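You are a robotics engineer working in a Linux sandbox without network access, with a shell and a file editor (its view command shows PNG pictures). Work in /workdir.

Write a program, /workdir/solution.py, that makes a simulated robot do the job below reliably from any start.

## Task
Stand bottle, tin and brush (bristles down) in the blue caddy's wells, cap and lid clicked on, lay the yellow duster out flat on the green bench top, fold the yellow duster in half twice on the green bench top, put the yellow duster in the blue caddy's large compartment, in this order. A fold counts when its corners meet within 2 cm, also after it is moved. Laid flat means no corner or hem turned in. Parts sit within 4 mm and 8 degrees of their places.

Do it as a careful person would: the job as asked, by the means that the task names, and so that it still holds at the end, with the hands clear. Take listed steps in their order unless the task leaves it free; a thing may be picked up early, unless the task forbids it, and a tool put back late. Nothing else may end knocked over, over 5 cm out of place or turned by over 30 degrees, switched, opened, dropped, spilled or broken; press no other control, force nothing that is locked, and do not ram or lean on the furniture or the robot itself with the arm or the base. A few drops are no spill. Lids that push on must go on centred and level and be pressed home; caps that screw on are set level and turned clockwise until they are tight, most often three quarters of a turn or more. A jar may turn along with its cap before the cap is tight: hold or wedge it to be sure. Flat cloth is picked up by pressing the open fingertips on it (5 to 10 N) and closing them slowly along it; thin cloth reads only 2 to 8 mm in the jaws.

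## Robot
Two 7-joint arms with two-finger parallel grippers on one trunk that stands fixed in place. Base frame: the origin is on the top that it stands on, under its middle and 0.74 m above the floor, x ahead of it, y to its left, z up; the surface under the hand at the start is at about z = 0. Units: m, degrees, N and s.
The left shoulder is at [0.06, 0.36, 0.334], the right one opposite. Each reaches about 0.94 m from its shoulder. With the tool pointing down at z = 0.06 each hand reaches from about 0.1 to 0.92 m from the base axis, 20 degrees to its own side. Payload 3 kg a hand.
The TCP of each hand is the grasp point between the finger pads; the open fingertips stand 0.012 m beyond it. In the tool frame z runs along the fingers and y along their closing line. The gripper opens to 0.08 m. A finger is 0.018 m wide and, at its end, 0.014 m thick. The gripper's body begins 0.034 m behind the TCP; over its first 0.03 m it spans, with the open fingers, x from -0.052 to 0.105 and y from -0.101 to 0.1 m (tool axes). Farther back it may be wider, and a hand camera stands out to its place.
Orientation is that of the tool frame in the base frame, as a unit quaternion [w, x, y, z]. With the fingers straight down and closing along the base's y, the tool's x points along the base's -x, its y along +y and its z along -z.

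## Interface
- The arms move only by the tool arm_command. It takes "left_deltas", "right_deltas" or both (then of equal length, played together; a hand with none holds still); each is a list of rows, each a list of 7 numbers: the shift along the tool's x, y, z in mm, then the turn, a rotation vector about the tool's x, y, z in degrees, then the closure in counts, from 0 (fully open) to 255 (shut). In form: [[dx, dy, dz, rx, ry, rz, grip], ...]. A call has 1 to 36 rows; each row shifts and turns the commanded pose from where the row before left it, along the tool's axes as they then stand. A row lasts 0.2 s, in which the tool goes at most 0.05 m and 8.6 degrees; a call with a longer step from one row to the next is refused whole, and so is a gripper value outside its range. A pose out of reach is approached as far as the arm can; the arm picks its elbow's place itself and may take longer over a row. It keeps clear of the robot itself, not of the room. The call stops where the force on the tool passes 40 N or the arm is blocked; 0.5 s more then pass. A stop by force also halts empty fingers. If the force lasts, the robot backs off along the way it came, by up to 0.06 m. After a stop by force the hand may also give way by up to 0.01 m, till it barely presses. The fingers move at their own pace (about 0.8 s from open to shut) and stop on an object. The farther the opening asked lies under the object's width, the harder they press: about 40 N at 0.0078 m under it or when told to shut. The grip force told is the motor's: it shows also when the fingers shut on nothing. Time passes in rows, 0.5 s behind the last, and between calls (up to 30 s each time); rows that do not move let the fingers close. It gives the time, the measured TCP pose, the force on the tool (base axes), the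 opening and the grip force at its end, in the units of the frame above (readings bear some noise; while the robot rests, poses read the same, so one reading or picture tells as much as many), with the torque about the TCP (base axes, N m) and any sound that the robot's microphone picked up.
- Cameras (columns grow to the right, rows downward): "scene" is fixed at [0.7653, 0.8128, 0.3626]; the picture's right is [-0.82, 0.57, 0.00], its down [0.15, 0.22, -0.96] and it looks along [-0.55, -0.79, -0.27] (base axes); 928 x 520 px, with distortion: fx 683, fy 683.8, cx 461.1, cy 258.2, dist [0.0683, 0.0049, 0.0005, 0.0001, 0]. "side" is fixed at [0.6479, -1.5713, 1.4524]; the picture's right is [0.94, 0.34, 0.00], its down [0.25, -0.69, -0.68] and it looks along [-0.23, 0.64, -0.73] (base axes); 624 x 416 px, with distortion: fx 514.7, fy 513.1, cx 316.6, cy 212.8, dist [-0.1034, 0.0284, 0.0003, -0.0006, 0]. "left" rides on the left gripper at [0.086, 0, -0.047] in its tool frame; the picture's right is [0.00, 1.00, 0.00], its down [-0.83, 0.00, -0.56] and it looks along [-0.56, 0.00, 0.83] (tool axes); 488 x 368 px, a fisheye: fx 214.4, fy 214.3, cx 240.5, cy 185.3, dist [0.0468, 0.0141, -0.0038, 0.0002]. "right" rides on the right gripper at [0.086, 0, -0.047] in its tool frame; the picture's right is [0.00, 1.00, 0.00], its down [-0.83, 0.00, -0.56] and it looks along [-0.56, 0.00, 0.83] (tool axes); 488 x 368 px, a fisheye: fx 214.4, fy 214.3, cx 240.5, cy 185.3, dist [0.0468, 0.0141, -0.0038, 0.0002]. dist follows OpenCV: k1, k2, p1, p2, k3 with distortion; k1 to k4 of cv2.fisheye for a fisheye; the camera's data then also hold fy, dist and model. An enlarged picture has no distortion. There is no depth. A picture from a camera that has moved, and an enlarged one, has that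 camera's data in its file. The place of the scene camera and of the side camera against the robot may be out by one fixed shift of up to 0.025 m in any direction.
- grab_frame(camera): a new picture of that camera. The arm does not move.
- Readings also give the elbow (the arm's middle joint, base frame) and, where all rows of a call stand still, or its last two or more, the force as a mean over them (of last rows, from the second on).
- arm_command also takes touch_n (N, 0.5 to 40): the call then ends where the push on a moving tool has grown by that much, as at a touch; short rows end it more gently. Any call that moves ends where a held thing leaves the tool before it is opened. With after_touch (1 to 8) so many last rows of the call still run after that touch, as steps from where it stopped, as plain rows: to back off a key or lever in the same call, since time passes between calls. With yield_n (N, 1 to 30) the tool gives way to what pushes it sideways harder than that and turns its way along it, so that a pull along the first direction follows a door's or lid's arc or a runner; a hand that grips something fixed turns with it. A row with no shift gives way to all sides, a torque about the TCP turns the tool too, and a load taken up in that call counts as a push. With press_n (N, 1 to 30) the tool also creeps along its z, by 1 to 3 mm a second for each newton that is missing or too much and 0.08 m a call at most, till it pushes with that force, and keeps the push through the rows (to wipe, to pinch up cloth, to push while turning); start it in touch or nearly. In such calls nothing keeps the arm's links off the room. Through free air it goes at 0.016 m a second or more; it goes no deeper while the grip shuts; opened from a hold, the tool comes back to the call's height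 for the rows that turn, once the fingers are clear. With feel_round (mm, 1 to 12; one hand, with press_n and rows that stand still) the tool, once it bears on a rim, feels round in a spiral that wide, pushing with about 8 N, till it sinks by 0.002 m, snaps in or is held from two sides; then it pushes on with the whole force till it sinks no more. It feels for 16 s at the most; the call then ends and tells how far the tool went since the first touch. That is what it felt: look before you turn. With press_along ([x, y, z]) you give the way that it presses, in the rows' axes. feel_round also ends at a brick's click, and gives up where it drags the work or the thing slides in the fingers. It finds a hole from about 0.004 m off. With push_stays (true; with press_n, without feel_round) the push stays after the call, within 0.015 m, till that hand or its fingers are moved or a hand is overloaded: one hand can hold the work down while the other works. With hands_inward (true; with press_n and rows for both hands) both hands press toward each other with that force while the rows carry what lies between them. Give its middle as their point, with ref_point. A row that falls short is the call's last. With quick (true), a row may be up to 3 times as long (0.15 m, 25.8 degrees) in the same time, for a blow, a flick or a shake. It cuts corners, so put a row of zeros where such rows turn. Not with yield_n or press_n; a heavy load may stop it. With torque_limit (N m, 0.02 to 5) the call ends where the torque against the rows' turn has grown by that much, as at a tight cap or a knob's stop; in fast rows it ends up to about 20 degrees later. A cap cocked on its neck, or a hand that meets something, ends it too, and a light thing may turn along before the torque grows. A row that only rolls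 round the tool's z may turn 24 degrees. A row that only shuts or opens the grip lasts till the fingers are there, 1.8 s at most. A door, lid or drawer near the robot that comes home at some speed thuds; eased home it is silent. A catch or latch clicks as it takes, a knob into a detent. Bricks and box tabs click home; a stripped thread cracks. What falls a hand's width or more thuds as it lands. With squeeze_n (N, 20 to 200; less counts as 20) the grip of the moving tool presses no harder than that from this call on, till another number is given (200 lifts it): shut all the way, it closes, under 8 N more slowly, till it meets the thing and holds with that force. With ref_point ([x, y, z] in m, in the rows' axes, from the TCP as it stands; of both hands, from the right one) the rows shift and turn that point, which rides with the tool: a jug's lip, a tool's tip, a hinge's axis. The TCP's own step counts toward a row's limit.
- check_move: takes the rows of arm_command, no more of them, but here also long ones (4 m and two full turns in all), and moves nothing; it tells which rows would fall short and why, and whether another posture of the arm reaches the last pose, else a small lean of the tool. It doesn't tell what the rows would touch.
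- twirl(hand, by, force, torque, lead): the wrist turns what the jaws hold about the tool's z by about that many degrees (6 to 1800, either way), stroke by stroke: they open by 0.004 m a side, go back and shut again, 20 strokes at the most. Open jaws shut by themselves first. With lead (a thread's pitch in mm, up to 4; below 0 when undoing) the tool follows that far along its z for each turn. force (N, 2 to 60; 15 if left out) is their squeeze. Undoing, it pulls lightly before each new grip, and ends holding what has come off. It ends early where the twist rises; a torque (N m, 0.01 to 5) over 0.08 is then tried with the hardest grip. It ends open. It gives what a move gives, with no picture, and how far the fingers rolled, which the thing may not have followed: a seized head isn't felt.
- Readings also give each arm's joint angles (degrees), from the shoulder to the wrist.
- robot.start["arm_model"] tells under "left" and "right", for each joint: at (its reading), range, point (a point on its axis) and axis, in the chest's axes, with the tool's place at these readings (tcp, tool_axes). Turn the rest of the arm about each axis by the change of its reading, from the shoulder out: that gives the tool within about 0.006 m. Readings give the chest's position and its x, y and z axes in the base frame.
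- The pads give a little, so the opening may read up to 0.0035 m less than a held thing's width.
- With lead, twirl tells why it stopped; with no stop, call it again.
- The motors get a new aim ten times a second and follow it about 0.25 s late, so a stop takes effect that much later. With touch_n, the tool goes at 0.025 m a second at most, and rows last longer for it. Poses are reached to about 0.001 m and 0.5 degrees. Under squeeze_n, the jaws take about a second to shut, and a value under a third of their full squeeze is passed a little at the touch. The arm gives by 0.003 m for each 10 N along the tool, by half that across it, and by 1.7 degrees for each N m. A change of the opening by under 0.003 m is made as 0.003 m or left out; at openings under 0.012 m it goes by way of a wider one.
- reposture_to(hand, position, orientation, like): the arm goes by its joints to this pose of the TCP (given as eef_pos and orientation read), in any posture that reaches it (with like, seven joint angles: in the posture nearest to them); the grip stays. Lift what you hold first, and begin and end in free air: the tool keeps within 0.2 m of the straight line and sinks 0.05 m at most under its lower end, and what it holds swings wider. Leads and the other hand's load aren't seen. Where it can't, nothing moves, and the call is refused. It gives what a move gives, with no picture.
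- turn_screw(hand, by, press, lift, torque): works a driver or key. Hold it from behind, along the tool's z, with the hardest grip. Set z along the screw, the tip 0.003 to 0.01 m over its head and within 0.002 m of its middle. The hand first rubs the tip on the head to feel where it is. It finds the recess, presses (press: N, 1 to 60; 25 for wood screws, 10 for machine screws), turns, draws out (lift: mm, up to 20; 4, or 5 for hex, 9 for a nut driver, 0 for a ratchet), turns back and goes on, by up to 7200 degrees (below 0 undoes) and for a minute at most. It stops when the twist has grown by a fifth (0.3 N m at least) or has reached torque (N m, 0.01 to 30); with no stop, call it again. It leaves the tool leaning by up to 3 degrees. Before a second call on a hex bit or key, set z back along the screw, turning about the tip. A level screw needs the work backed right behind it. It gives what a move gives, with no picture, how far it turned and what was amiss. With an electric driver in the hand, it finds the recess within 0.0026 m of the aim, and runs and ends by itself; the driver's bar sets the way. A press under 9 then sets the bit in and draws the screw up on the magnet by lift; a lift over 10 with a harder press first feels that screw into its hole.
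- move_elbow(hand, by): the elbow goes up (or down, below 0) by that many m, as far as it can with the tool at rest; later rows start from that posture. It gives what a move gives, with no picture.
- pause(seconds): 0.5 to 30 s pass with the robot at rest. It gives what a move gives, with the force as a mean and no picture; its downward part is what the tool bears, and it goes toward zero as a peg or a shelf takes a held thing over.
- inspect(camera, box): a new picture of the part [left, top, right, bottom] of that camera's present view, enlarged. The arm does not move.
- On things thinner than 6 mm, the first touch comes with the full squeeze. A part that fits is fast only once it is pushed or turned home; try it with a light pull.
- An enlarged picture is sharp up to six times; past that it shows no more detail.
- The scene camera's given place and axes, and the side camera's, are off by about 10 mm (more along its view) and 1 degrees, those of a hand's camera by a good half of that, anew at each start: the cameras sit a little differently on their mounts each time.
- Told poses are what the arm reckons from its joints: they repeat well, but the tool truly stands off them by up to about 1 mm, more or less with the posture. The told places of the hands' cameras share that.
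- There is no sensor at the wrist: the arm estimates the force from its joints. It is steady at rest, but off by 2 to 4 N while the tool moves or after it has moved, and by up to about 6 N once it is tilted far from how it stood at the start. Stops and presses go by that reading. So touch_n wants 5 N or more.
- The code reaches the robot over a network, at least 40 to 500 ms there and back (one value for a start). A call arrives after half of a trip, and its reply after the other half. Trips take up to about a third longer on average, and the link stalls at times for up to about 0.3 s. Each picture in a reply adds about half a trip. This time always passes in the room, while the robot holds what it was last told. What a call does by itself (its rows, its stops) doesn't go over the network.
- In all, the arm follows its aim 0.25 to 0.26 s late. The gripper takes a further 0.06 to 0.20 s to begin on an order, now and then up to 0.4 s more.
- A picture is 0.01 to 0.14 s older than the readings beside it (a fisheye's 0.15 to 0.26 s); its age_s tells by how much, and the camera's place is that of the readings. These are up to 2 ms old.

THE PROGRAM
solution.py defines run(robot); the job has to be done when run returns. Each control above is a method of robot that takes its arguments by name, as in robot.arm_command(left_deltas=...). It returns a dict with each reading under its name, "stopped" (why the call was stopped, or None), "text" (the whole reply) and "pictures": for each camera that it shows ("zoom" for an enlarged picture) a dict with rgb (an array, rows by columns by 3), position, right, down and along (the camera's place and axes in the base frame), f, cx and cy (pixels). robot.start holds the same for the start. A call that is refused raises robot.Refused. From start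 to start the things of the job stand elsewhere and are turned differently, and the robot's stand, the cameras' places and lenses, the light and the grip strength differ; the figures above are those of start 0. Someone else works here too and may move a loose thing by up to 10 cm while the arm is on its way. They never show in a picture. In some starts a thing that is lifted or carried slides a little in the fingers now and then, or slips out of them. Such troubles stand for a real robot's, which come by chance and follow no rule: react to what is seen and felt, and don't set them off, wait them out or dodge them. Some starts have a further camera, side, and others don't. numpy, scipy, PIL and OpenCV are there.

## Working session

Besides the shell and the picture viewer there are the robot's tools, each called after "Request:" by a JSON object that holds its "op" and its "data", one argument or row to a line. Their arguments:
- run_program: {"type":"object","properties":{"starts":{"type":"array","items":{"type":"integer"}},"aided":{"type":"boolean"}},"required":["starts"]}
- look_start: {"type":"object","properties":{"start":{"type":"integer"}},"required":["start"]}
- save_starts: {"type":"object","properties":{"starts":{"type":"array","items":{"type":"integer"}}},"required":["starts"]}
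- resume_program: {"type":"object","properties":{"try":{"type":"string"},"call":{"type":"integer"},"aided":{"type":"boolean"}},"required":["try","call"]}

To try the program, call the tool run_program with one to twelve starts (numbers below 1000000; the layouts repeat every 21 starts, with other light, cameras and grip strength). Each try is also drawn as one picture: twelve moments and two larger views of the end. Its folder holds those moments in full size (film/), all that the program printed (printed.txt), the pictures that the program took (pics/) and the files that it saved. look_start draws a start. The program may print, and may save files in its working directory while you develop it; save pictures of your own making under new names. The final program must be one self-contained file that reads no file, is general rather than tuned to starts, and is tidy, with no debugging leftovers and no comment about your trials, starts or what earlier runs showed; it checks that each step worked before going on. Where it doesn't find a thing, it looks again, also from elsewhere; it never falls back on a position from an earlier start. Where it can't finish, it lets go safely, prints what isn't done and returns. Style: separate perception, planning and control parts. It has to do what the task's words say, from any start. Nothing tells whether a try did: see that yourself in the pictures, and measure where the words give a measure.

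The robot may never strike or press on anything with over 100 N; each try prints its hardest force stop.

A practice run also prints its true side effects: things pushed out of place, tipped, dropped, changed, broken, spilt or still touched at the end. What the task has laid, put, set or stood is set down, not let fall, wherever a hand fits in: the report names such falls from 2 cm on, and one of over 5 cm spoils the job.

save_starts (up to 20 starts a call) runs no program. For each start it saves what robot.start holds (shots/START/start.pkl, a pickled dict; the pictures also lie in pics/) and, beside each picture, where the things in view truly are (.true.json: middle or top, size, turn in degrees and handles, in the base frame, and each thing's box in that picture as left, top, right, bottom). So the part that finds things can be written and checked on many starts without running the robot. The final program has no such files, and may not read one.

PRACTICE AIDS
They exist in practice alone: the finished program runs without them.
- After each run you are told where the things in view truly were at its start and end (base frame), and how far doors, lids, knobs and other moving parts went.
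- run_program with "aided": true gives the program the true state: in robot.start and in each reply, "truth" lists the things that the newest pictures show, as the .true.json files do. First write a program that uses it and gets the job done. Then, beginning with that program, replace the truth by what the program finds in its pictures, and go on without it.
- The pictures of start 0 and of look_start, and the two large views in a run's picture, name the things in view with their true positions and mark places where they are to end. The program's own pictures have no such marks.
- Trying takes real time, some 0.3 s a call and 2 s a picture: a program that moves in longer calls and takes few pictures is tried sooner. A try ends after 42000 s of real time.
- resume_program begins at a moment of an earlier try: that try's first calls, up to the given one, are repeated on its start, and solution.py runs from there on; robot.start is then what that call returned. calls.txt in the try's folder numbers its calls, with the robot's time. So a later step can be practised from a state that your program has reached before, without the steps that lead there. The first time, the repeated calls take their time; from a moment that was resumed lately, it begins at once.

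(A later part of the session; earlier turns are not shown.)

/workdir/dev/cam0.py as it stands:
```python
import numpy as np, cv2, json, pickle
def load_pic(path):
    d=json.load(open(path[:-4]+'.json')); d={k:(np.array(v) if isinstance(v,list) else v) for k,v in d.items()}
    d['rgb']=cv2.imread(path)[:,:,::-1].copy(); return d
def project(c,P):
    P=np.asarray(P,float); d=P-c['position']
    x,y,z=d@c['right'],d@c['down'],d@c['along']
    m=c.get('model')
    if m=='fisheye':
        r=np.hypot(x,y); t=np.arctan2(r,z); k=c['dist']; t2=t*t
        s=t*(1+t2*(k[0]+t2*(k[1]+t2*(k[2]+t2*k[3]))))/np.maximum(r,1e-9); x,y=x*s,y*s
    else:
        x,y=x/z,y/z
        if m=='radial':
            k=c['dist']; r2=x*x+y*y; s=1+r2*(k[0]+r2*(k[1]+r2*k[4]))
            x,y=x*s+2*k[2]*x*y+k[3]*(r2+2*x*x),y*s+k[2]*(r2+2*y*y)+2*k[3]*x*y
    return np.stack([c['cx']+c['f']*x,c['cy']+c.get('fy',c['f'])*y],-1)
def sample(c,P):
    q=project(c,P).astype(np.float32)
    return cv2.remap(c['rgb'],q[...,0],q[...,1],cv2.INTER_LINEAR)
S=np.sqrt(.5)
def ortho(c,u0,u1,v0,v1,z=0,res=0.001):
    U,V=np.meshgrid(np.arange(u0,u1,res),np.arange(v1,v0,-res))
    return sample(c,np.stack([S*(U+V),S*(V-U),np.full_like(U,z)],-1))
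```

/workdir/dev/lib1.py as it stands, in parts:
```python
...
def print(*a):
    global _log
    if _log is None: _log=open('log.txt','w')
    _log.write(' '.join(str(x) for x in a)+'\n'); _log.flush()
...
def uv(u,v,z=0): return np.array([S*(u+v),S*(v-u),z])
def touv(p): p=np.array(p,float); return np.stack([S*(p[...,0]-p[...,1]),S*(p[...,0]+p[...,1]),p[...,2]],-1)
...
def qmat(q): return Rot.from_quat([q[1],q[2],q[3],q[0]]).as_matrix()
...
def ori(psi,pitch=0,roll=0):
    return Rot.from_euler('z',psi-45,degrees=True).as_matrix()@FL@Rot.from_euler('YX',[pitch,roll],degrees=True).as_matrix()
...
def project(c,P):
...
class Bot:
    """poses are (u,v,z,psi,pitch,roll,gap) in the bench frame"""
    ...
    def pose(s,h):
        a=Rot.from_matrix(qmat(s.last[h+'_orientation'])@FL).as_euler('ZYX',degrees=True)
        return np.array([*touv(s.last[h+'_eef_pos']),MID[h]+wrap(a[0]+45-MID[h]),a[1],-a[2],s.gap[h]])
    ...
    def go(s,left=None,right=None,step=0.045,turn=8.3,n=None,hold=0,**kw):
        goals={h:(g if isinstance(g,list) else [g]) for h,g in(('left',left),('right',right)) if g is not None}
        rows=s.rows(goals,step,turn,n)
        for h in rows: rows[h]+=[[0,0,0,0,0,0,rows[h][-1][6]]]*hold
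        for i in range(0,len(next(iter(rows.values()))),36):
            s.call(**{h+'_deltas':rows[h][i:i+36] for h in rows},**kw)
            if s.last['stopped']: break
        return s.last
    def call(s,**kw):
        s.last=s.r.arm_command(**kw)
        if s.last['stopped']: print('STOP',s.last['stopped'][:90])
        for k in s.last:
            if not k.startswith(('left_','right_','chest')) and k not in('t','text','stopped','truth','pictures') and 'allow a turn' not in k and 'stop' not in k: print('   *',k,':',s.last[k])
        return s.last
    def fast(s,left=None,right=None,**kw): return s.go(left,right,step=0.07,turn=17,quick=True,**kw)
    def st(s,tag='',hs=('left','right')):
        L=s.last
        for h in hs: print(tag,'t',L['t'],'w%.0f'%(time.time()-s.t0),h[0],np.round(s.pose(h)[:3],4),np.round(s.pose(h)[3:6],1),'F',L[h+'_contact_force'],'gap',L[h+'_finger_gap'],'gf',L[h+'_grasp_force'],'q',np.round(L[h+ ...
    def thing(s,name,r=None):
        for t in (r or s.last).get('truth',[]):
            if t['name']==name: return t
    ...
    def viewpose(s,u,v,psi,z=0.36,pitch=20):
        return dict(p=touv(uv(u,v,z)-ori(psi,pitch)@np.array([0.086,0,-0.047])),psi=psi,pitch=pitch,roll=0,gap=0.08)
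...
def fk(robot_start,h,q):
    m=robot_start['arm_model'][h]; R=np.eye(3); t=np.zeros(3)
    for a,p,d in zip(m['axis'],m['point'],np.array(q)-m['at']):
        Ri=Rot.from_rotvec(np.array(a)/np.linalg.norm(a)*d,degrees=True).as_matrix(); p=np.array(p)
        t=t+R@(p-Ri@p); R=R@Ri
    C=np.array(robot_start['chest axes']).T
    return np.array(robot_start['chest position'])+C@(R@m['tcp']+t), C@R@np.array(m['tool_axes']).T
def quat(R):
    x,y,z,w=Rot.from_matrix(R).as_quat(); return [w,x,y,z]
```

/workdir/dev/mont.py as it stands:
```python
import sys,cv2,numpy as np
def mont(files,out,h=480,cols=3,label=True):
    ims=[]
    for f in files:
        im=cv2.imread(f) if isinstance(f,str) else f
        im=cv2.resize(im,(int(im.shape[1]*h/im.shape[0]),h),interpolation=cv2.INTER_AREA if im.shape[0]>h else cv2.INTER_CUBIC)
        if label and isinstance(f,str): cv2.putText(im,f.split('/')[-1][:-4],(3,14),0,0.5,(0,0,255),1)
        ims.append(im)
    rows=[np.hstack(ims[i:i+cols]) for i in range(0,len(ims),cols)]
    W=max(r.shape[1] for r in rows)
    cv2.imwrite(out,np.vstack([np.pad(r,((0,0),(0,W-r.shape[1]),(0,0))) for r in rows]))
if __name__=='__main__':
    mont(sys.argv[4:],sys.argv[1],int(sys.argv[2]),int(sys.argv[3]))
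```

View /workdir/my/a.jpg

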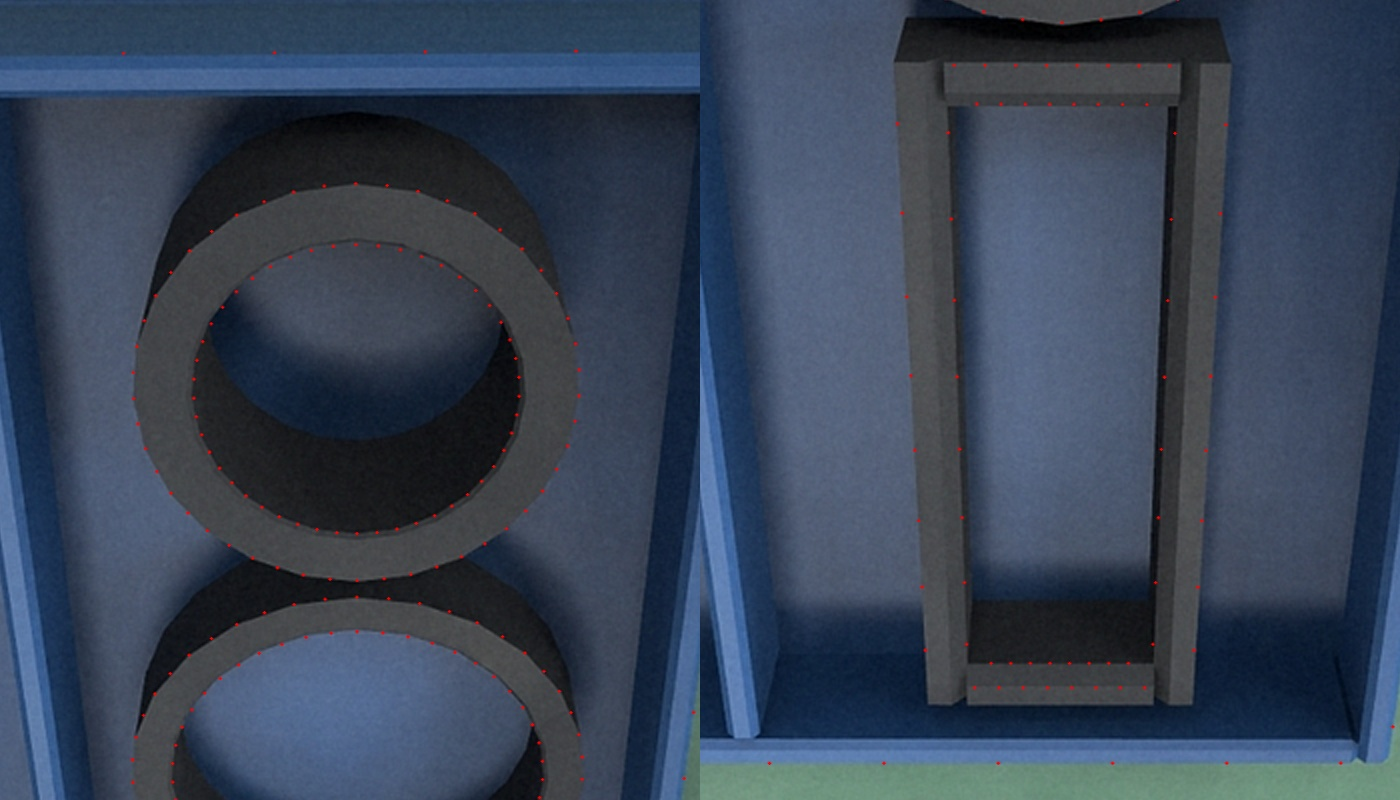

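```bash
cd /workdir
cat >> dev/lib1.py <<'E'
def park(b):
    q=[45,-40,-70,135,-45,70,-45]; p,R=fk(b.r.start,'left',q)
    b.last=b.r.reposture_to(hand='left',position=[float(x) for x in p],orientation=[float(x) for x in quat(R)],like=q)
def hz(b,p,half,h='right'):
    c=dict(b.r.start['pictures'][h]); R0=qmat(b.r.start[h+'_orientation']); R1=qmat(b.last[h+'_orientation']); D=R1@R0.T
    c['position']=b.last[h+'_eef_pos']+D@(np.array(c['position'])-b.r.start[h+'_eef_pos'])
    for k in('right','down','along'): c[k]=D@c[k]
    x,y=project(c,uv(*p)); r=half/np.linalg.norm(uv(*p)-c['position'])*c['f']
    return b.r.inspect(camera=h,box=[int(max(0,x-r)),int(max(0,y-r)),int(min(488,x+r)),int(min(368,y+r))])
def tell(b,n,r=None,tag=''):
    t=b.thing(n,r)
    print('   ',tag,n,None if t is None else (touv(t['centre']),t['yaw'],t['tilt'],t['foot_top_z']))
E
cat dev/lib1.py > solution.py; cat >> solution.py <<'E'
def run(robot):
    b=Bot(robot); T={t['name']:t for t in robot.start['truth']}
    park(b)
    for psi,pitch,z,u,v in((90,15,0.33,0.58,0.22),(180,0,0.28,0.72,0.22)):
        b.fast(right=b.viewpose(u,v,psi,z=z,pitch=pitch),hold=2); robot.grab_frame(camera='right')
    # name, width, grasp z on board, target u, seated foot z, rim z, psi at well
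    for n,w,zg,tu,zs,zr,pw in(('spray bottle',.034,.065,.694,.004,.029,90),('polish tin',.048,.044,.632,.004,.021,0),('grille brush',.022,.043,.558,.004,.023,180),('teal cap',.026,.026,.694,.070,.090,90),('red lid',.05,.0235,.632,.027,.038,0)):
        p=touv(T[n]['centre']); psi=T[n]['yaw']+45 if 'brush' in n else 175
        top=T[n]['foot_top_z'][1]
        b.fast(right=dict(p=[0.08,max(p[1],0.2),0.16],psi=psi,pitch=-15,gap=min(.08,w+.03)))
        b.go(right=dict(p=[p[0],p[1],top+0.04]),hold=1); b.st(n,['right'])
        r=hz(b,p,0.06); tell(b,n,r); p=touv(b.thing(n,r)['centre'])
        b.go(right=dict(p=[p[0],p[1],zg]),step=.02); b.st('down',['right'])
        b.go(right=dict(gap=0),n=1); b.st('shut',['right'])
        b.go(right=dict(dz=0.03),step=.015,hold=1); b.st('up',['right'])
        tell(b,n,hz(b,p+[0,0,.03],0.055))
        up=zg-.008
        z=max(zr+up+.02,.12)
        b.go(right=[dict(p=[0.08,max(p[1],.18),z+.02]),dict(p=[tu-.1,.137,z+.02],psi=pw),dict(u=tu)])
        b.go(right=dict(p=[tu,.137,zr+up+.012]),step=.02,hold=1); b.st('over',['right'])
        tell(b,n,hz(b,[tu,.137,zr+.012],0.055))
        b.go(right=dict(z=zs+up-.006),step=.005,touch_n=7); b.st('in %.4f'%(b.pose('right')[2]-up),['right'])
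        tell(b,n,hz(b,[tu,.137,zr+.012],0.055))
        down=[float(x) for x in ori(*b.pose('right')[3:6]).T@[0,0,-1]]
        if b.pose('right')[2]-up>zr-.004:
            b.call(right_deltas=[[0,0,0,0,0,0,255]]*3,press_n=12,feel_round=3,press_along=down); b.st('felt %.4f'%(b.pose('right')[2]-up),['right'])
            b.go(right=dict(z=zs+up-.006),step=.005,touch_n=7); b.st('in %.4f'%(b.pose('right')[2]-up),['right'])
        if n in('teal cap','red lid'):
            b.call(right_deltas=[[0,0,0,0,0,0,255]]*8,press_n=28,press_along=down); b.st('pressed %.4f'%(b.pose('right')[2]-up),['right'])
        b.go(right=dict(gap=w+.012),n=1); b.go(right=dict(z=0.15),step=.03,hold=1)
        tell(b,n,hz(b,[tu,.137,zr+.012],0.06),'left')
E
```

```text
(no output)
```

Request:
{"op": "run_program", "data": {
  "starts": [0,4],
  "aided": true
}}

```text
start 0: the program ran to its end; ended at 182 s after 88 calls; force stops 1, the hardest at 47 N; side effects: none; picture: runs/025_start0/film.png
truly, at the start (base frame, m): spray bottle middle [0.041, 0.16, 0.051], turned 134.0 degrees; polish tin middle [0.127, 0.194, 0.025], turned 134.0 degrees; grille brush middle [0.231, 0.296, 0.025], turned 134.0 degrees; teal cap middle [0.098, 0.116, 0.02], turned 134.0 degrees; red lid middle [0.184, 0.25, 0.014], turned 134.0 degrees; yellow duster middle [0.354, -0.015, 0.019], its own corners [[0.332, -0.123, 0.001], [0.287, -0.022, 0.001], [0.302, -0.011, 0.013], [0.46, -0.025, 0.001]], 25% lying open; green bench top top [0.248, -0.177, 0.0], turned 135.0 degrees; blue caddy's large compartment top [0.636, -0.24, 0.004], turned 135.0 degrees; blue caddy middle [0.608, -0.269, 0.013], turned 135.0 degrees
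truly, at the end (base frame, m): spray bottle middle [0.603, -0.383, 0.069], turned 68.0 degrees; polish tin middle [0.544, -0.349, 0.021], turned -29.0 degrees; grille brush middle [0.491, -0.298, 0.021], turned 135.0 degrees; teal cap middle [0.106, 0.042, 0.012], turned -108.0 degrees; red lid middle [0.544, -0.349, 0.037], turned -40.0 degrees; yellow duster middle [0.354, -0.015, 0.019], its own corners [[0.332, -0.123, 0.001], [0.287, -0.022, 0.001], [0.302, -0.011, 0.013], [0.46, -0.025, 0.001]], 25% lying open; green bench top top [0.248, -0.177, 0.0], turned 135.0 degrees; blue caddy's large compartment top [0.637, -0.24, 0.004], turned 135.0 degrees; blue caddy middle [0.608, -0.268, 0.013], turned 135.0 degrees; reader module middle [0.607, -0.383, -0.172], turned 135.0 degrees; side rail middle [0.44, -0.203, -0.172], turned 135.0 degrees; side rail middle [0.476, -0.167, -0.172], turned -45.0 degrees; panel kit board middle [0.405, -0.238, -0.186], turned 135.0 degrees; orange t-shirt middle [0.365, -0.671, 0.044], its own corners (two of the hem, then the upper outer ends) [[0.426, -0.599, 0.004], [0.371, -0.692, 0.002], [0.331, -0.523, 0.012], [0.456, -0.665, 0.001]], the middle of its top edge [0.264, -0.727, 0.004], 12% lying open; cover nut middle [0.481, -0.286, -0.3], turned 135.0 degrees
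truly, parts that move: brown postal box left front ear turns from 90 (shut) to 0 (open) degrees: -0 at the start, -0 to -0 on the way, -0 at the end; brown postal box inner wall turns from 90 (shut) to 0 (open) degrees: 0 at the start, 0 to 0 on the way, 0 at the end; brown postal box wall top turns from 90 (shut) to 0 (open) degrees: -0 at the start, -0 to -0 on the way, -0 at the end; brown postal box front wall turns from 90 (shut) to 0 (open) degrees: -0 at the start, -0 to -0 on the way, -0 at the end; brown postal box right front ear turns from 90 (shut) to 0 (open) degrees: -0 at the start, -0 to -0 on the way, -0 at the end

start 4: the program ran to its end; ended at 137 s after 82 calls; force stops 3, the hardest at 58 N; side effects: none; picture: runs/025_start4/film.png
truly, at the start (base frame, m): spray bottle middle [0.025, 0.18, 0.051], turned 133.0 degrees; polish tin middle [0.111, 0.212, 0.025], turned 133.0 degrees; grille brush middle [0.219, 0.311, 0.025], turned 133.0 degrees; teal cap middle [0.081, 0.135, 0.02], turned 133.0 degrees; red lid middle [0.17, 0.267, 0.014], turned 133.0 degrees; yellow duster middle [0.354, -0.015, 0.019], its own corners [[0.332, -0.123, 0.001], [0.287, -0.022, 0.001], [0.302, -0.011, 0.013], [0.46, -0.025, 0.001]], 25% lying open; green bench top top [0.248, -0.177, 0.0], turned 135.0 degrees; blue caddy's large compartment top [0.636, -0.24, 0.004], turned 135.0 degrees; blue caddy middle [0.608, -0.269, 0.013], turned 135.0 degrees
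truly, at the end (base frame, m): spray bottle middle [0.055, 0.212, 0.025], turned -162.0 degrees; polish tin middle [0.103, 0.211, 0.025], turned 134.0 degrees; grille brush middle [0.213, 0.321, 0.025], turned 130.0 degrees; teal cap middle [0.081, 0.135, 0.02], turned 133.0 degrees; red lid middle [0.17, 0.267, 0.014], turned 133.0 degrees; yellow duster middle [0.356, -0.018, 0.017], its own corners [[0.333, -0.124, 0.001], [0.287, -0.023, 0.001], [0.314, -0.025, 0.01], [0.461, -0.025, 0.001]], 24% lying open; green bench top top [0.248, -0.177, 0.0], turned 135.0 degrees; blue caddy's large compartment top [0.25, 0.117, 0.01], turned -48.0 degrees; panel kit board middle [0.405, -0.238, -0.186], turned 135.0 degrees; orange t-shirt middle [0.365, -0.671, 0.044], its own corners (two of the hem, then the upper outer ends) [[0.426, -0.599, 0.004], [0.371, -0.692, 0.002], [0.331, -0.523, 0.012], [0.456, -0.665, 0.001]], the middle of its top edge [0.264, -0.727, 0.004], 12% lying open
```

```bash
cd /workdir; for k in 0 4; do cut -c1-260 runs/025_start$k/log.txt; done; python3 dev/mont.py my/a.jpg 300 5 $(ls runs/025_start0/pics/*zoom.png)
```

```text
   * right hand out of reach, approached as far as the arm can : row 4 (row 4: the arm would meet the robot's body; short by 0.022 m and 0.0 degrees)
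spray bottle t 13.7 w57 r [-0.0644  0.1493  0.1373] [174.7 -14.8  -0.2] F [-0.6, 1.5, -0.9] gap 0.063 gf 0.1 q [-52 -14 144 139  46  24 -78]
     spray bottle (array([-0.0841,  0.1421,  0.051 ]), 134.0, 0, [0.008, 0.094])
   * right hand out of reach, approached as far as the arm can : row 3 (row 3: the arm would meet the robot's body; short by 0.018 m and 0.0 degrees)
down t 15.9 w64 r [-0.0742  0.1465  0.0995] [174.7 -14.8  -0.2] F [0.2, 3.6, 0.4] gap 0.063 gf 0.2 q [-70 -18 164 138  48  18 -80]
shut t 17.4 w69 r [-0.0739  0.146   0.0993] [174.8 -14.8   0.3] F [0.0, 2.4, -1.3] gap 0.0085 gf 39.8 q [-70 -18 164 138  49  18 -80]
   * right hand out of reach, approached as far as the arm can : row 1 (row 1: the arm would meet the robot's body; short by 0.015 m and 0.0 degrees)
up t 18.4 w74 r [-0.074   0.146   0.0993] [174.8 -15.    0.3] F [0.0, 2.4, -1.2] gap 0.0085 gf 40.4 q [-70 -18 164 138  49  18 -80]
     spray bottle (array([-0.0834,  0.1457,  0.052 ]), 135.0, 2, [0.008, 0.095])
STOP stopped in row 4 (right hand): the force on the tool passed its limit at 47 N (the reading
over t 25.0 w111 r [0.6958 0.14   0.1161] [ 90.2 -15.5   0.2] F [-1.4, 2.6, 1.3] gap 0.0085 gf 39.5 q [-128  -30  125  132   67   38 -100]
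     spray bottle (array([0.6951, 0.1492, 0.069 ]), 52.0, 2, [0.026, 0.113])
STOP stopped in row 2 (right hand): the force on the tool changed by as much as was asked; the 
in 0.0593 t 26.5 w122 r [0.6959 0.1394 0.1163] [ 90.1 -15.6   0.3] F [-1.7, 3.1, 0.6] gap 0.0085 gf 39.8 q [-128  -30  125  132   68   38 -100]
     spray bottle (array([0.6951, 0.1492, 0.069 ]), 52.0, 1, [0.026, 0.113])
   * the right tool went since the first touch : [0.0024, 0.0018, -0.0003]
felt 0.0590 t 44.3 w247 r [0.6964 0.1422 0.116 ] [ 88.9 -15.7   0.1] F [-4.1, 2.9, 8.0] gap 0.0085 gf 39.6 q [-126  -32  123  131   70   39 -100]
STOP stopped in row 2 (right hand): the force on the tool changed by as much as was asked; the 
in 0.0589 t 45.5 w256 r [0.6961 0.1418 0.1159] [ 90.  -15.7   0.2] F [-0.3, 0.8, -0.3] gap 0.0085 gf 39.8 q [-126  -32  122  131   70   39 -101]
    left spray bottle (array([0.6958, 0.1513, 0.069 ]), 60.0, 0, [0.026, 0.112])
polish tin t 53.3 w289 r [-0.0469  0.2273  0.0823] [175.  -14.9   0.2] F [0.4, 1.7, -0.3] gap 0.0775 gf 0.1 q [-58 -32 142 126  64  32 -96]
     polish tin (array([-0.0474,  0.227 ,  0.025 ]), 134.0, 0, [0.008, 0.042])
down t 54.8 w297 r [-0.0472  0.2266  0.0438] [175.  -14.9   0.2] F [-1.7, 2.8, -0.4] gap 0.0775 gf 0.0 q [ -59  -37  144  124   71   31 -102]
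shut t 56.7 w306 r [-0.0472  0.2265  0.0438] [175.  -14.9   0.1] F [-1.8, 2.9, 0.0] gap 0.0466 gf 40.0 q [ -59  -37  144  124   71   31 -102]
up t 58.0 w315 r [-0.047   0.2264  0.0739] [175.  -14.9   0.2] F [-0.6, 1.9, -2.4] gap 0.0466 gf 39.8 q [-54 -35 138 126  69  34 -99]
     polish tin (array([-0.0474,  0.227 ,  0.055 ]), 134.0, 0, [0.038, 0.072])
over t 66.8 w364 r [0.6314 0.1371 0.069 ] [  0.2 -15.1   0.1] F [-2.5, 2.0, -2.2] gap 0.0466 gf 40.1 q [-104  -46  120  139   73   26    2]
     polish tin (array([0.6322, 0.1372, 0.05  ]), -40.0, 0, [0.033, 0.067])
STOP stopped in row 7 (right hand): the force on the tool changed by as much as was asked; the 
in 0.0040 t 69.5 w378 r [0.6322 0.1365 0.04  ] [  0.1 -15.1   0.1] F [-1.3, 2.6, -0.3] gap 0.0466 gf 39.8 q [-109  -49  126  136   78   24   -1]
     polish tin (array([0.6322, 0.1372, 0.021 ]), -40.0, 0, [0.004, 0.038])
    left polish tin (array([0.6322, 0.1372, 0.021 ]), -40.0, 0, [0.004, 0.038])
grille brush t 79.3 w418 r [-0.0474  0.3719  0.0823] [178.6 -15.2  -0.1] F [-2.6, 2.0, -2.8] gap 0.0536 gf 0.0 q [-74 -48 142  99  59  47 -97]
     grille brush (array([-0.046 ,  0.3726,  0.025 ]), 134.0, 0, [0.008, 0.042])
down t 81.0 w427 r [-0.045   0.3731  0.0423] [178.6 -15.2  -0.1] F [-3.1, 1.5, -0.8] gap 0.0536 gf 0.1 q [ -73  -53  142   97   65   47 -100]
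shut t 82.3 w434 r [-0.0451  0.3731  0.0421] [178.6 -15.2  -0.1] F [-2.9, 2.6, -0.8] gap 0.0213 gf 40.0 q [ -73  -53  142   97   65   47 -100]
up t 83.7 w446 r [-0.0455  0.3734  0.0724] [178.6 -15.2  -0.1] F [0.0, 1.4, -0.1] gap 0.0213 gf 39.6 q [-72 -50 140  98  63  49 -99]
     grille brush (array([-0.0467,  0.3734,  0.055 ]), 134.0, 1, [0.038, 0.073])
over t 91.5 w499 r [0.5583 0.1366 0.0697] [180.2 -15.    0. ] F [-2.5, 1.3, -0.1] gap 0.0211 gf 40.1 q [ -48   26   48  142  -16   32 -122]
     grille brush (array([0.5579, 0.1365, 0.052 ]), 136.0, 1, [0.035, 0.069])
STOP stopped in row 8 (right hand): the force on the tool changed by as much as was asked; the 
in 0.0039 t 94.4 w518 r [0.5585 0.1366 0.0389] [180.2 -15.    0. ] F [-0.8, 2.5, -2.0] gap 0.0211 gf 40.4 q [ -43   30   42  141  -20   29 -119]
     grille brush (array([0.5579, 0.1365, 0.021 ]), 136.0, 1, [0.004, 0.038])
    left grille brush (array([0.5579, 0.1365, 0.021 ]), 136.0, 0, [0.004, 0.038])
teal cap t 103.2 w560 r [-0.0129  0.1515  0.0704] [174.9 -14.9  -0.1] F [-2.9, 3.7, -1.5] gap 0.0563 gf 0.2 q [ -44  -28  134  139   76   28 -105]
     teal cap (array([0.0453, 0.1047, 0.012 ]), -108.0, 88, [-0.005, 0.03])
   * right hand out of reach, approached as far as the arm can : row 3 (row 3: the arm would meet the robot's body; short by 0.013 m and 0.0 degrees)
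down t 105.0 w566 r [0.0132 0.1309 0.0508] [175.  -14.9  -0.1] F [-2.3, 2.0, -1.6] gap 0.0563 gf 0.0 q [ -44  -28  136  143   84   27 -114]
shut t 106.5 w570 r [0.0132 0.1311 0.0509] [175.  -14.9  -0.1] F [-2.4, 1.9, -1.6] gap 0.0 gf 29.6 q [ -44  -28  136  143   84   27 -114]
up t 107.8 w576 r [0.0134 0.1308 0.0809] [175.  -14.9  -0.1] F [-2.6, 0.4, 0.9] gap 0.0 gf 29.4 q [ -40  -22  131  146   76   26 -107]
     teal cap (array([0.0453, 0.1047, 0.012 ]), -108.0, 88, [-0.005, 0.03])
over t 114.7 w603 r [0.6947 0.1372 0.1221] [ 89.9 -15.2  -0.1] F [-1.7, 2.0, 6.2] gap 0.0 gf 29.0 q [-55  23  47 138 -12  18 -46]
     teal cap (array([0.0453, 0.1047, 0.012 ]), -108.0, 88, [-0.005, 0.03])
STOP stopped in row 2 (right hand): the force on the tool changed by as much as was asked; the 
in 0.1044 t 116.3 w615 r [0.695  0.1381 0.1224] [ 90.1 -15.4   0.2] F [-1.3, 2.6, 2.8] gap 0.0 gf 28.8 q [-55  23  46 138 -12  18 -46]
     teal cap (array([0.0453, 0.1047, 0.012 ]), -108.0, 88, [-0.005, 0.03])
   * the right tool went since the first touch : [-0.0029, -0.0014, -0.0004]
felt 0.1039 t 133.8 w725 r [0.6937 0.1344 0.1219] [ 89.1 -15.3  -0. ] F [-0.2, 1.9, 6.4] gap 0.0 gf 28.9 q [-55  22  46 138 -11  17 -46]
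STOP stopped in row 2 (right hand): the force on the tool changed by as much as was asked; the 
in 0.1034 t 135.1 w735 r [0.6937 0.1346 0.1214] [ 89.3 -15.3  -0.1] F [-0.1, 1.8, 1.4] gap 0.0 gf 28.5 q [-55  22  46 138 -11  17 -46]
pressed 0.0963 t 137.4 w752 r [0.6947 0.1362 0.1143] [ 90.2 -15.6   0.5] F [-5.7, 4.4, 28.7] gap 0.0 gf 28.1 q [-53  24  44 138 -12  16 -46]
    left teal cap (array([0.0453, 0.1047, 0.012 ]), -108.0, 88, [-0.005, 0.03])
red lid t 148.2 w807 r [-0.0482  0.3058  0.0616] [175.1 -14.7  -0.4] F [-1.9, 1.0, -1.0] gap 0.08 gf 0.0 q [ 37  44  39 115 -31  25 -37]
     red lid (array([-0.0467,  0.3069,  0.014 ]), 134.0, 0, [0.008, 0.021])
down t 149.8 w813 r [-0.0471  0.3072  0.0238] [175.1 -14.8  -0.4] F [-2.6, 2.2, -0.4] gap 0.08 gf 0.1 q [ 40  49  35 113 -33  22 -36]
shut t 151.7 w825 r [-0.047   0.3071  0.0236] [175.1 -14.8  -0.4] F [-2.6, 2.2, -0.3] gap 0.049 gf 39.6 q [ 40  49  35 113 -33  22 -36]
up t 153.0 w834 r [-0.0467  0.3067  0.0535] [175.1 -14.8  -0.4] F [1.4, 2.0, -1.5] gap 0.049 gf 40.0 q [ 37  45  38 114 -32  24 -37]
     red lid (array([-0.0467,  0.3069,  0.044 ]), 134.0, 0, [0.038, 0.051])
over t 161.8 w893 r [0.6312 0.1376 0.0652] [  0.5 -14.7  -0.3] F [-1.8, 3.6, -1.3] gap 0.0488 gf 38.7 q [-26  22  22 139 -65  19 101]
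     red lid (array([0.6314, 0.1379, 0.052 ]), -40.0, 1, [0.045, 0.059])
STOP stopped in row 5 (right hand): the force on the tool changed by as much as was asked; the 
in 0.0359 t 163.9 w908 r [0.6312 0.1377 0.0514] [  0.5 -14.7  -0.4] F [-1.4, 0.6, 2.1] gap 0.0488 gf 38.4 q [-24  24  20 138 -69  18 104]
     red lid (array([0.6314, 0.1379, 0.038 ]), -40.0, 1, [0.031, 0.045])
STOP stopped in row 3 (right hand): it sank and bears again, or is held from two sides; the com
   * the right tool went since the first touch : [-0.0007, 0.0003, -0.0007]
   * heard : snap
felt 0.0347 t 174.9 w1015 r [0.6308 0.1378 0.0502] [ -0.3 -14.9  -0.6] F [0.1, 0.9, 0.5] gap 0.0488 gf 38.7 q [-22  24  19 138 -69  18 105]
STOP stopped in row 2 (right hand): the force on the tool changed by as much as was asked; the 
in 0.0346 t 176.1 w1028 r [0.6307 0.1379 0.0501] [ -0.3 -14.8  -0.6] F [-0.6, 3.5, 0.1] gap 0.0488 gf 38.3 q [-22  24  18 138 -69  18 105]
pressed 0.0302 t 178.4 w1049 r [0.6313 0.1382 0.0457] [ -0.5 -15.   -0.7] F [-5.9, -3.2, 26.0] gap 0.0489 gf 40.1 q [-22  25  18 138 -70  17 107]
    left red lid (array([0.6314, 0.1379, 0.037 ]), -40.0, 0, [0.03, 0.043])
spray bottle t 13.9 w59 r [-0.1095  0.1444  0.1328] [175.1 -14.8  -0.1] F [0.5, -0.7, -1.1] gap 0.0629 gf 0.0 q [ 34  27  54 136 -32  20 -18]
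     spray bottle (array([-0.1096,  0.145 ,  0.051 ]), 133.0, 0, [0.008, 0.094])
down t 15.7 w66 r [-0.1094  0.1452  0.065 ] [175.  -14.9  -0.4] F [-0.8, -2.1, 0.6] gap 0.0629 gf 0.1 q [ 46  35  39 132 -44  13 -10]
shut t 16.9 w73 r [-0.1095  0.1451  0.0653] [175.  -14.9  -0.4] F [-0.7, -2.7, 1.2] gap 0.0328 gf 19.9 q [ 46  35  39 132 -44  13 -10]
up t 18.2 w80 r [-0.1091  0.1452  0.0955] [175.1 -14.9  -0.2] F [0.4, -1.7, -1.7] gap 0.0328 gf 19.8 q [ 41  32  46 134 -40  16 -13]
     spray bottle (array([-0.1096,  0.145 ,  0.081 ]), 133.0, 1, [0.038, 0.125])
STOP stopped in row 4 (right hand): the held thing left the tool; the commanded pose is now the
over t 27.4 w117 r [0.6943 0.1377 0.0971] [175.1 -15.   -0.2] F [-0.5, 0.5, 0.1] gap 0.0 gf 15.7 q [ -68   49   63  120  -42   55 -109]
     spray bottle (array([-0.111 ,  0.1902,  0.025 ]), -161.0, 90, [0.001, 0.049])
in -0.0024 t 30.2 w129 r [0.694  0.138  0.0546] [175.1 -15.   -0.2] F [1.4, -1.3, 1.1] gap 0.0 gf 15.8 q [ -64   52   58  119  -45   52 -108]
     spray bottle (array([-0.111 ,  0.1902,  0.025 ]), -161.0, 90, [0.001, 0.049])
    left spray bottle (array([-0.111 ,  0.1902,  0.025 ]), -161.0, 90, [0.001, 0.049])
polish tin t 38.2 w164 r [-0.0714  0.2292  0.0818] [175.3 -15.    0. ] F [0.4, -1.1, -1.9] gap 0.0777 gf 0.1 q [ 37  37  42 127 -35  19 -27]
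     polish tin (array([-0.0714,  0.2284,  0.025 ]), 133.0, 0, [0.008, 0.042])
STOP stopped in row 2 (right hand): the force on the tool passed its limit at 40 N (the reading
down t 39.7 w174 r [-0.0717  0.228   0.0544] [175.3 -15.   -0.4] F [1.0, -1.4, -0.3] gap 0.0777 gf 0.0 q [ 40  40  38 125 -37  17 -26]
shut t 41.6 w188 r [-0.0711  0.2287  0.0564] [175.4 -15.   -0.1] F [0.5, 2.0, 2.4] gap 0.0 gf 15.8 q [ 40  40  38 125 -37  17 -26]
up t 42.9 w196 r [-0.0719  0.228   0.0845] [175.4 -15.   -0.2] F [0.1, -0.2, -1.7] gap 0.0 gf 15.9 q [ 36  36  43 127 -34  20 -27]
     polish tin (array([-0.0735,  0.2206,  0.025 ]), 134.0, 0, [0.008, 0.042])
over t 51.4 w239 r [0.6319 0.1364 0.0693] [  0.  -15.1  -0.2] F [-0.5, -1.1, 0.5] gap 0.0 gf 16.8 q [-142  -23  147  146    0    5   54]
     polish tin (array([-0.0735,  0.2206,  0.025 ]), 134.0, 0, [0.008, 0.042])
in -0.0022 t 54.0 w250 r [0.632  0.1368 0.0338] [  0.  -15.1  -0.2] F [0.7, -1.4, 1.6] gap 0.0 gf 16.1 q [-147  -29  154  144    3    1   53]
     polish tin (array([-0.0735,  0.2206,  0.025 ]), 134.0, 0, [0.008, 0.042])
    left polish tin (array([-0.0735,  0.2206,  0.025 ]), 134.0, 0, [0.008, 0.042])
grille brush t 66.6 w314 r [-0.0526  0.3838  0.0842] [178.7 -14.1   2.1] F [25.1, -3.3, -0.2] gap 0.0464 gf 0.1 q [-74 -49 142  97  58  46 -95]
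     grille brush (array([-0.0651,  0.3748,  0.025 ]), 133.0, 0, [0.008, 0.042])
STOP stopped in row 3 (right hand): the force on the tool passed its limit at 41 N (the reading
down t 68.2 w327 r [-0.0606  0.3839  0.0783] [179.1 -14.8   3.2] F [2.7, -0.6, 0.2] gap 0.0482 gf 0.0 q [-74 -49 144  96  58  43 -96]
shut t 69.5 w337 r [-0.0605  0.3825  0.0787] [178.5 -14.7   2.8] F [2.5, -1.4, 3.0] gap 0.0 gf 14.2 q [-74 -49 144  97  58  44 -95]
up t 70.8 w345 r [-0.0603  0.3828  0.1074] [178.6 -14.8   2.7] F [1.0, 0.0, -2.2] gap 0.0 gf 14.1 q [-72 -46 142  98  56  46 -94]
     grille brush (array([-0.0672,  0.3755,  0.025 ]), 132.0, 1, [0.008, 0.043])
over t 77.0 w372 r [0.5581 0.1372 0.0695] [179.8 -14.9   2.5] F [-0.8, -1.0, -1.2] gap 0.0 gf 14.0 q [-117  -28  126  140   56   46 -171]
     grille brush (array([-0.0672,  0.3755,  0.025 ]), 132.0, 1, [0.008, 0.043])
in -0.0017 t 79.6 w381 r [0.5581 0.1375 0.0333] [179.8 -14.9   2.5] F [-0.3, -0.5, 0.7] gap 0.0 gf 13.8 q [-122  -34  132  137   63   45 -176]
     grille brush (array([-0.0672,  0.3755,  0.025 ]), 132.0, 1, [0.008, 0.043])
    left grille brush (array([-0.0672,  0.3755,  0.025 ]), 132.0, 1, [0.008, 0.043])
teal cap t 88.5 w415 r [-0.0385  0.1525  0.0714] [175.1 -15.4   2.8] F [1.2, -0.7, 0.1] gap 0.0561 gf 0.1 q [ -55  -24  149  138   72   19 -101]
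     teal cap (array([-0.0382,  0.1527,  0.02  ]), 133.0, 0, [0.008, 0.031])
STOP stopped in row 3 (right hand): the force on the tool passed its limit at 58 N (the reading
down t 90.3 w428 r [-0.0389  0.1533  0.0517] [175.  -15.4   4.9] F [0.5, -3.0, 5.3] gap 0.0554 gf 0.0 q [ -62  -27  158  136   78   14 -107]
shut t 91.9 w448 r [-0.0385  0.1529  0.0497] [174.7 -15.4   3.6] F [0.3, -2.5, 0.4] gap 0.0048 gf 20.3 q [ -63  -27  157  136   77   15 -106]
up t 93.3 w461 r [-0.039   0.152   0.0801] [174.9 -15.9   4. ] F [-1.4, -1.8, -5.4] gap 0.0062 gf 19.8 q [ -57  -22  151  139   72   16 -100]
     teal cap (array([-0.0382,  0.1527,  0.02  ]), 133.0, 0, [0.008, 0.031])
STOP stopped in row 4 (right hand): the held thing left the tool; the commanded pose is now the
over t 102.3 w511 r [0.6937 0.1357 0.1199] [175.4 -15.6   4.4] F [-1.6, 2.2, -0.7] gap 0.0 gf 15.9 q [ -56   30   49  126  -12   44 -130]
     teal cap (array([-0.0382,  0.1527,  0.02  ]), 133.0, 0, [0.008, 0.031])
in 0.0637 t 104.9 w526 r [0.6937 0.1372 0.0817] [175.4 -15.6   4.4] F [-0.5, -1.8, 1.4] gap 0.0 gf 16.0 q [ -52   34   44  125  -16   40 -128]
     teal cap (array([-0.0382,  0.1527,  0.02  ]), 133.0, 0, [0.008, 0.031])
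pressed 0.0182 t 107.4 w538 r [0.694  0.137  0.0362] [175.5 -15.5   4.5] F [0.8, -0.5, 1.5] gap 0.0 gf 15.8 q [ -48   40   39  123  -20   36 -126]
    left teal cap (array([-0.0382,  0.1527,  0.02  ]), 133.0, 0, [0.008, 0.031])
red lid t 115.3 w573 r [-0.067   0.3093  0.0621] [175.1 -15.2   4.5] F [0.7, -0.9, -1.4] gap 0.0801 gf 0.1 q [ 49  40  28 116 -24  17 -38]
     red lid (array([-0.0686,  0.309 ,  0.014 ]), 133.0, 0, [0.008, 0.021])
   * right hand out of reach, approached as far as the arm can : row 2 (row 2: the arm would meet the robot's body; short by 0.019 m and 0.0 degrees)
down t 116.7 w580 r [-0.0678  0.3085  0.042 ] [175.1 -15.2   4.5] F [0.6, -1.8, -0.2] gap 0.0801 gf 0.0 q [ 51  43  26 114 -25  16 -37]
shut t 118.2 w586 r [-0.0677  0.3085  0.042 ] [175.1 -15.2   4.5] F [-0.3, -2.0, 0.6] gap 0.0 gf 15.1 q [ 51  43  26 114 -25  16 -37]
up t 119.5 w593 r [-0.0673  0.3089  0.072 ] [175.1 -15.2   4.5] F [0.2, -1.0, -2.1] gap 0.0 gf 14.2 q [ 48  39  29 116 -24  18 -38]
     red lid (array([-0.0686,  0.309 ,  0.014 ]), 133.0, 0, [0.008, 0.021])
over t 128.0 w625 r [0.6321 0.1374 0.0656] [ -0.2 -15.1   4.3] F [1.5, -1.5, 0.8] gap 0.0 gf 14.6 q [  8  20  -8 141 -43  16  87]
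     red lid (array([-0.0686,  0.309 ,  0.014 ]), 133.0, 0, [0.008, 0.021])
in 0.0209 t 130.2 w634 r [0.6325 0.1377 0.0364] [ -0.2 -15.1   4.3] F [0.6, -2.1, 0.1] gap 0.0 gf 14.3 q [ 10  25 -11 139 -46  13  91]
     red lid (array([-0.0686,  0.309 ,  0.014 ]), 133.0, 0, [0.008, 0.021])
pressed -0.0003 t 132.7 w646 r [0.632  0.1375 0.0152] [ -0.2 -15.    3.8] F [-8.3, -2.3, 27.3] gap 0.0 gf 14.6 q [ 12  29 -13 137 -48  10  94]
    left red lid (array([-0.0686,  0.309 ,  0.014 ]), 133.0, 0, [0.008, 0.021])
```

View /workdir/my/a.jpg

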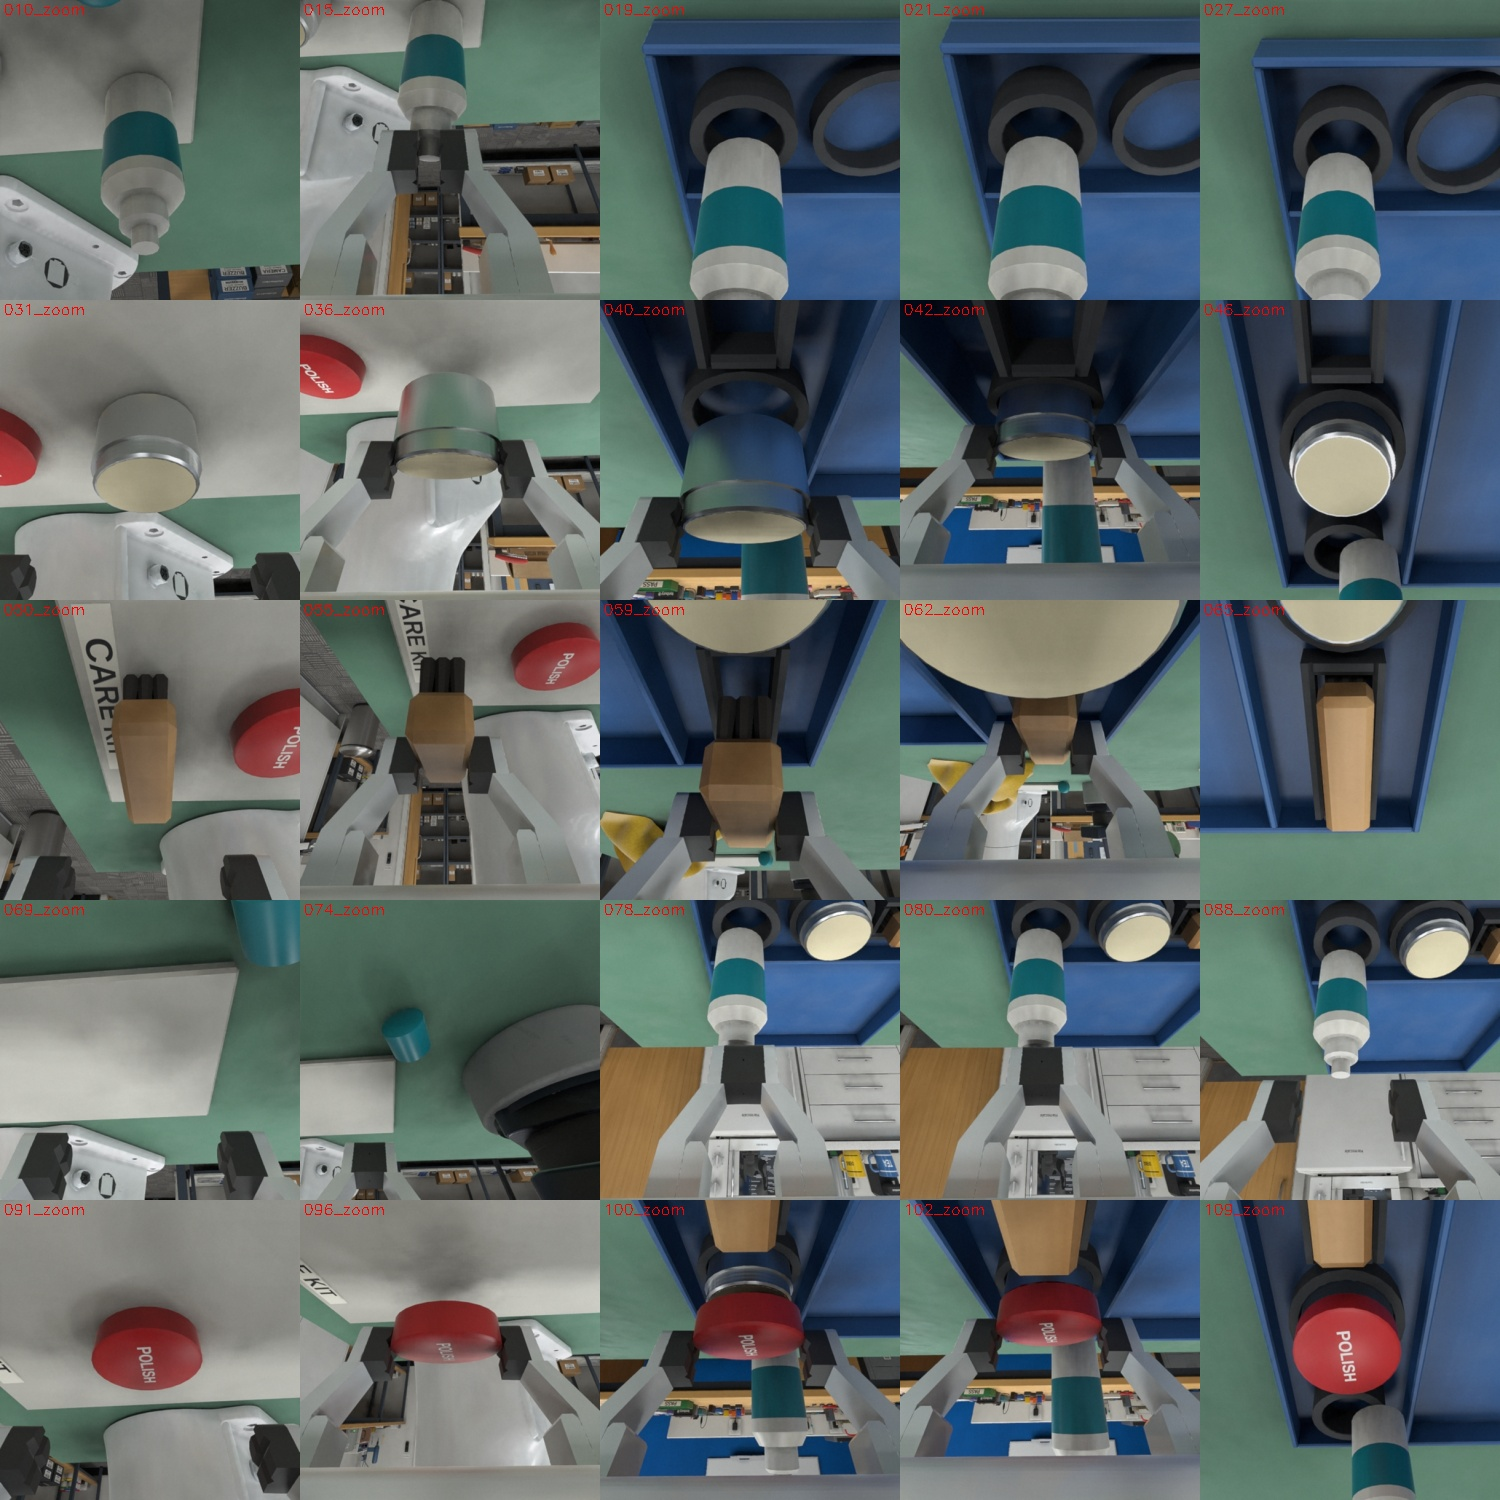

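```bash
cd /workdir; sed -n 1,30p runs/025_start4/calls.txt | cut -c1-420; python3 dev/mont.py my/a.jpg 330 3 $(ls runs/025_start4/pics/*zoom.png | head -2) $(ls runs/025_start4/pics/*zoom.png | sed -n 6p) runs/025_start4/film/0[1-6]*
```

```text
1 3.0 s reposture_to
2 4.7 s arm_command
3 4.8 s grab_frame
4 7.2 s arm_command
5 7.4 s grab_frame
6 10.3 s arm_command
7 13.9 s arm_command
8 14.1 s inspect
9 15.7 s arm_command
10 16.9 s arm_command
11 18.2 s arm_command
12 18.4 s inspect
13 19.9 s arm_command
14 27.4 s arm_command
15 27.6 s inspect
16 30.2 s arm_command
17 30.3 s inspect
18 31.9 s arm_command
19 33.6 s arm_command
20 33.8 s inspect
21 36.5 s arm_command
22 38.2 s arm_command
23 38.4 s inspect
24 39.7 s arm_command
25 41.6 s arm_command
26 42.9 s arm_command
27 43.1 s inspect
28 49.7 s arm_command
29 51.4 s arm_command
30 51.6 s inspect
```

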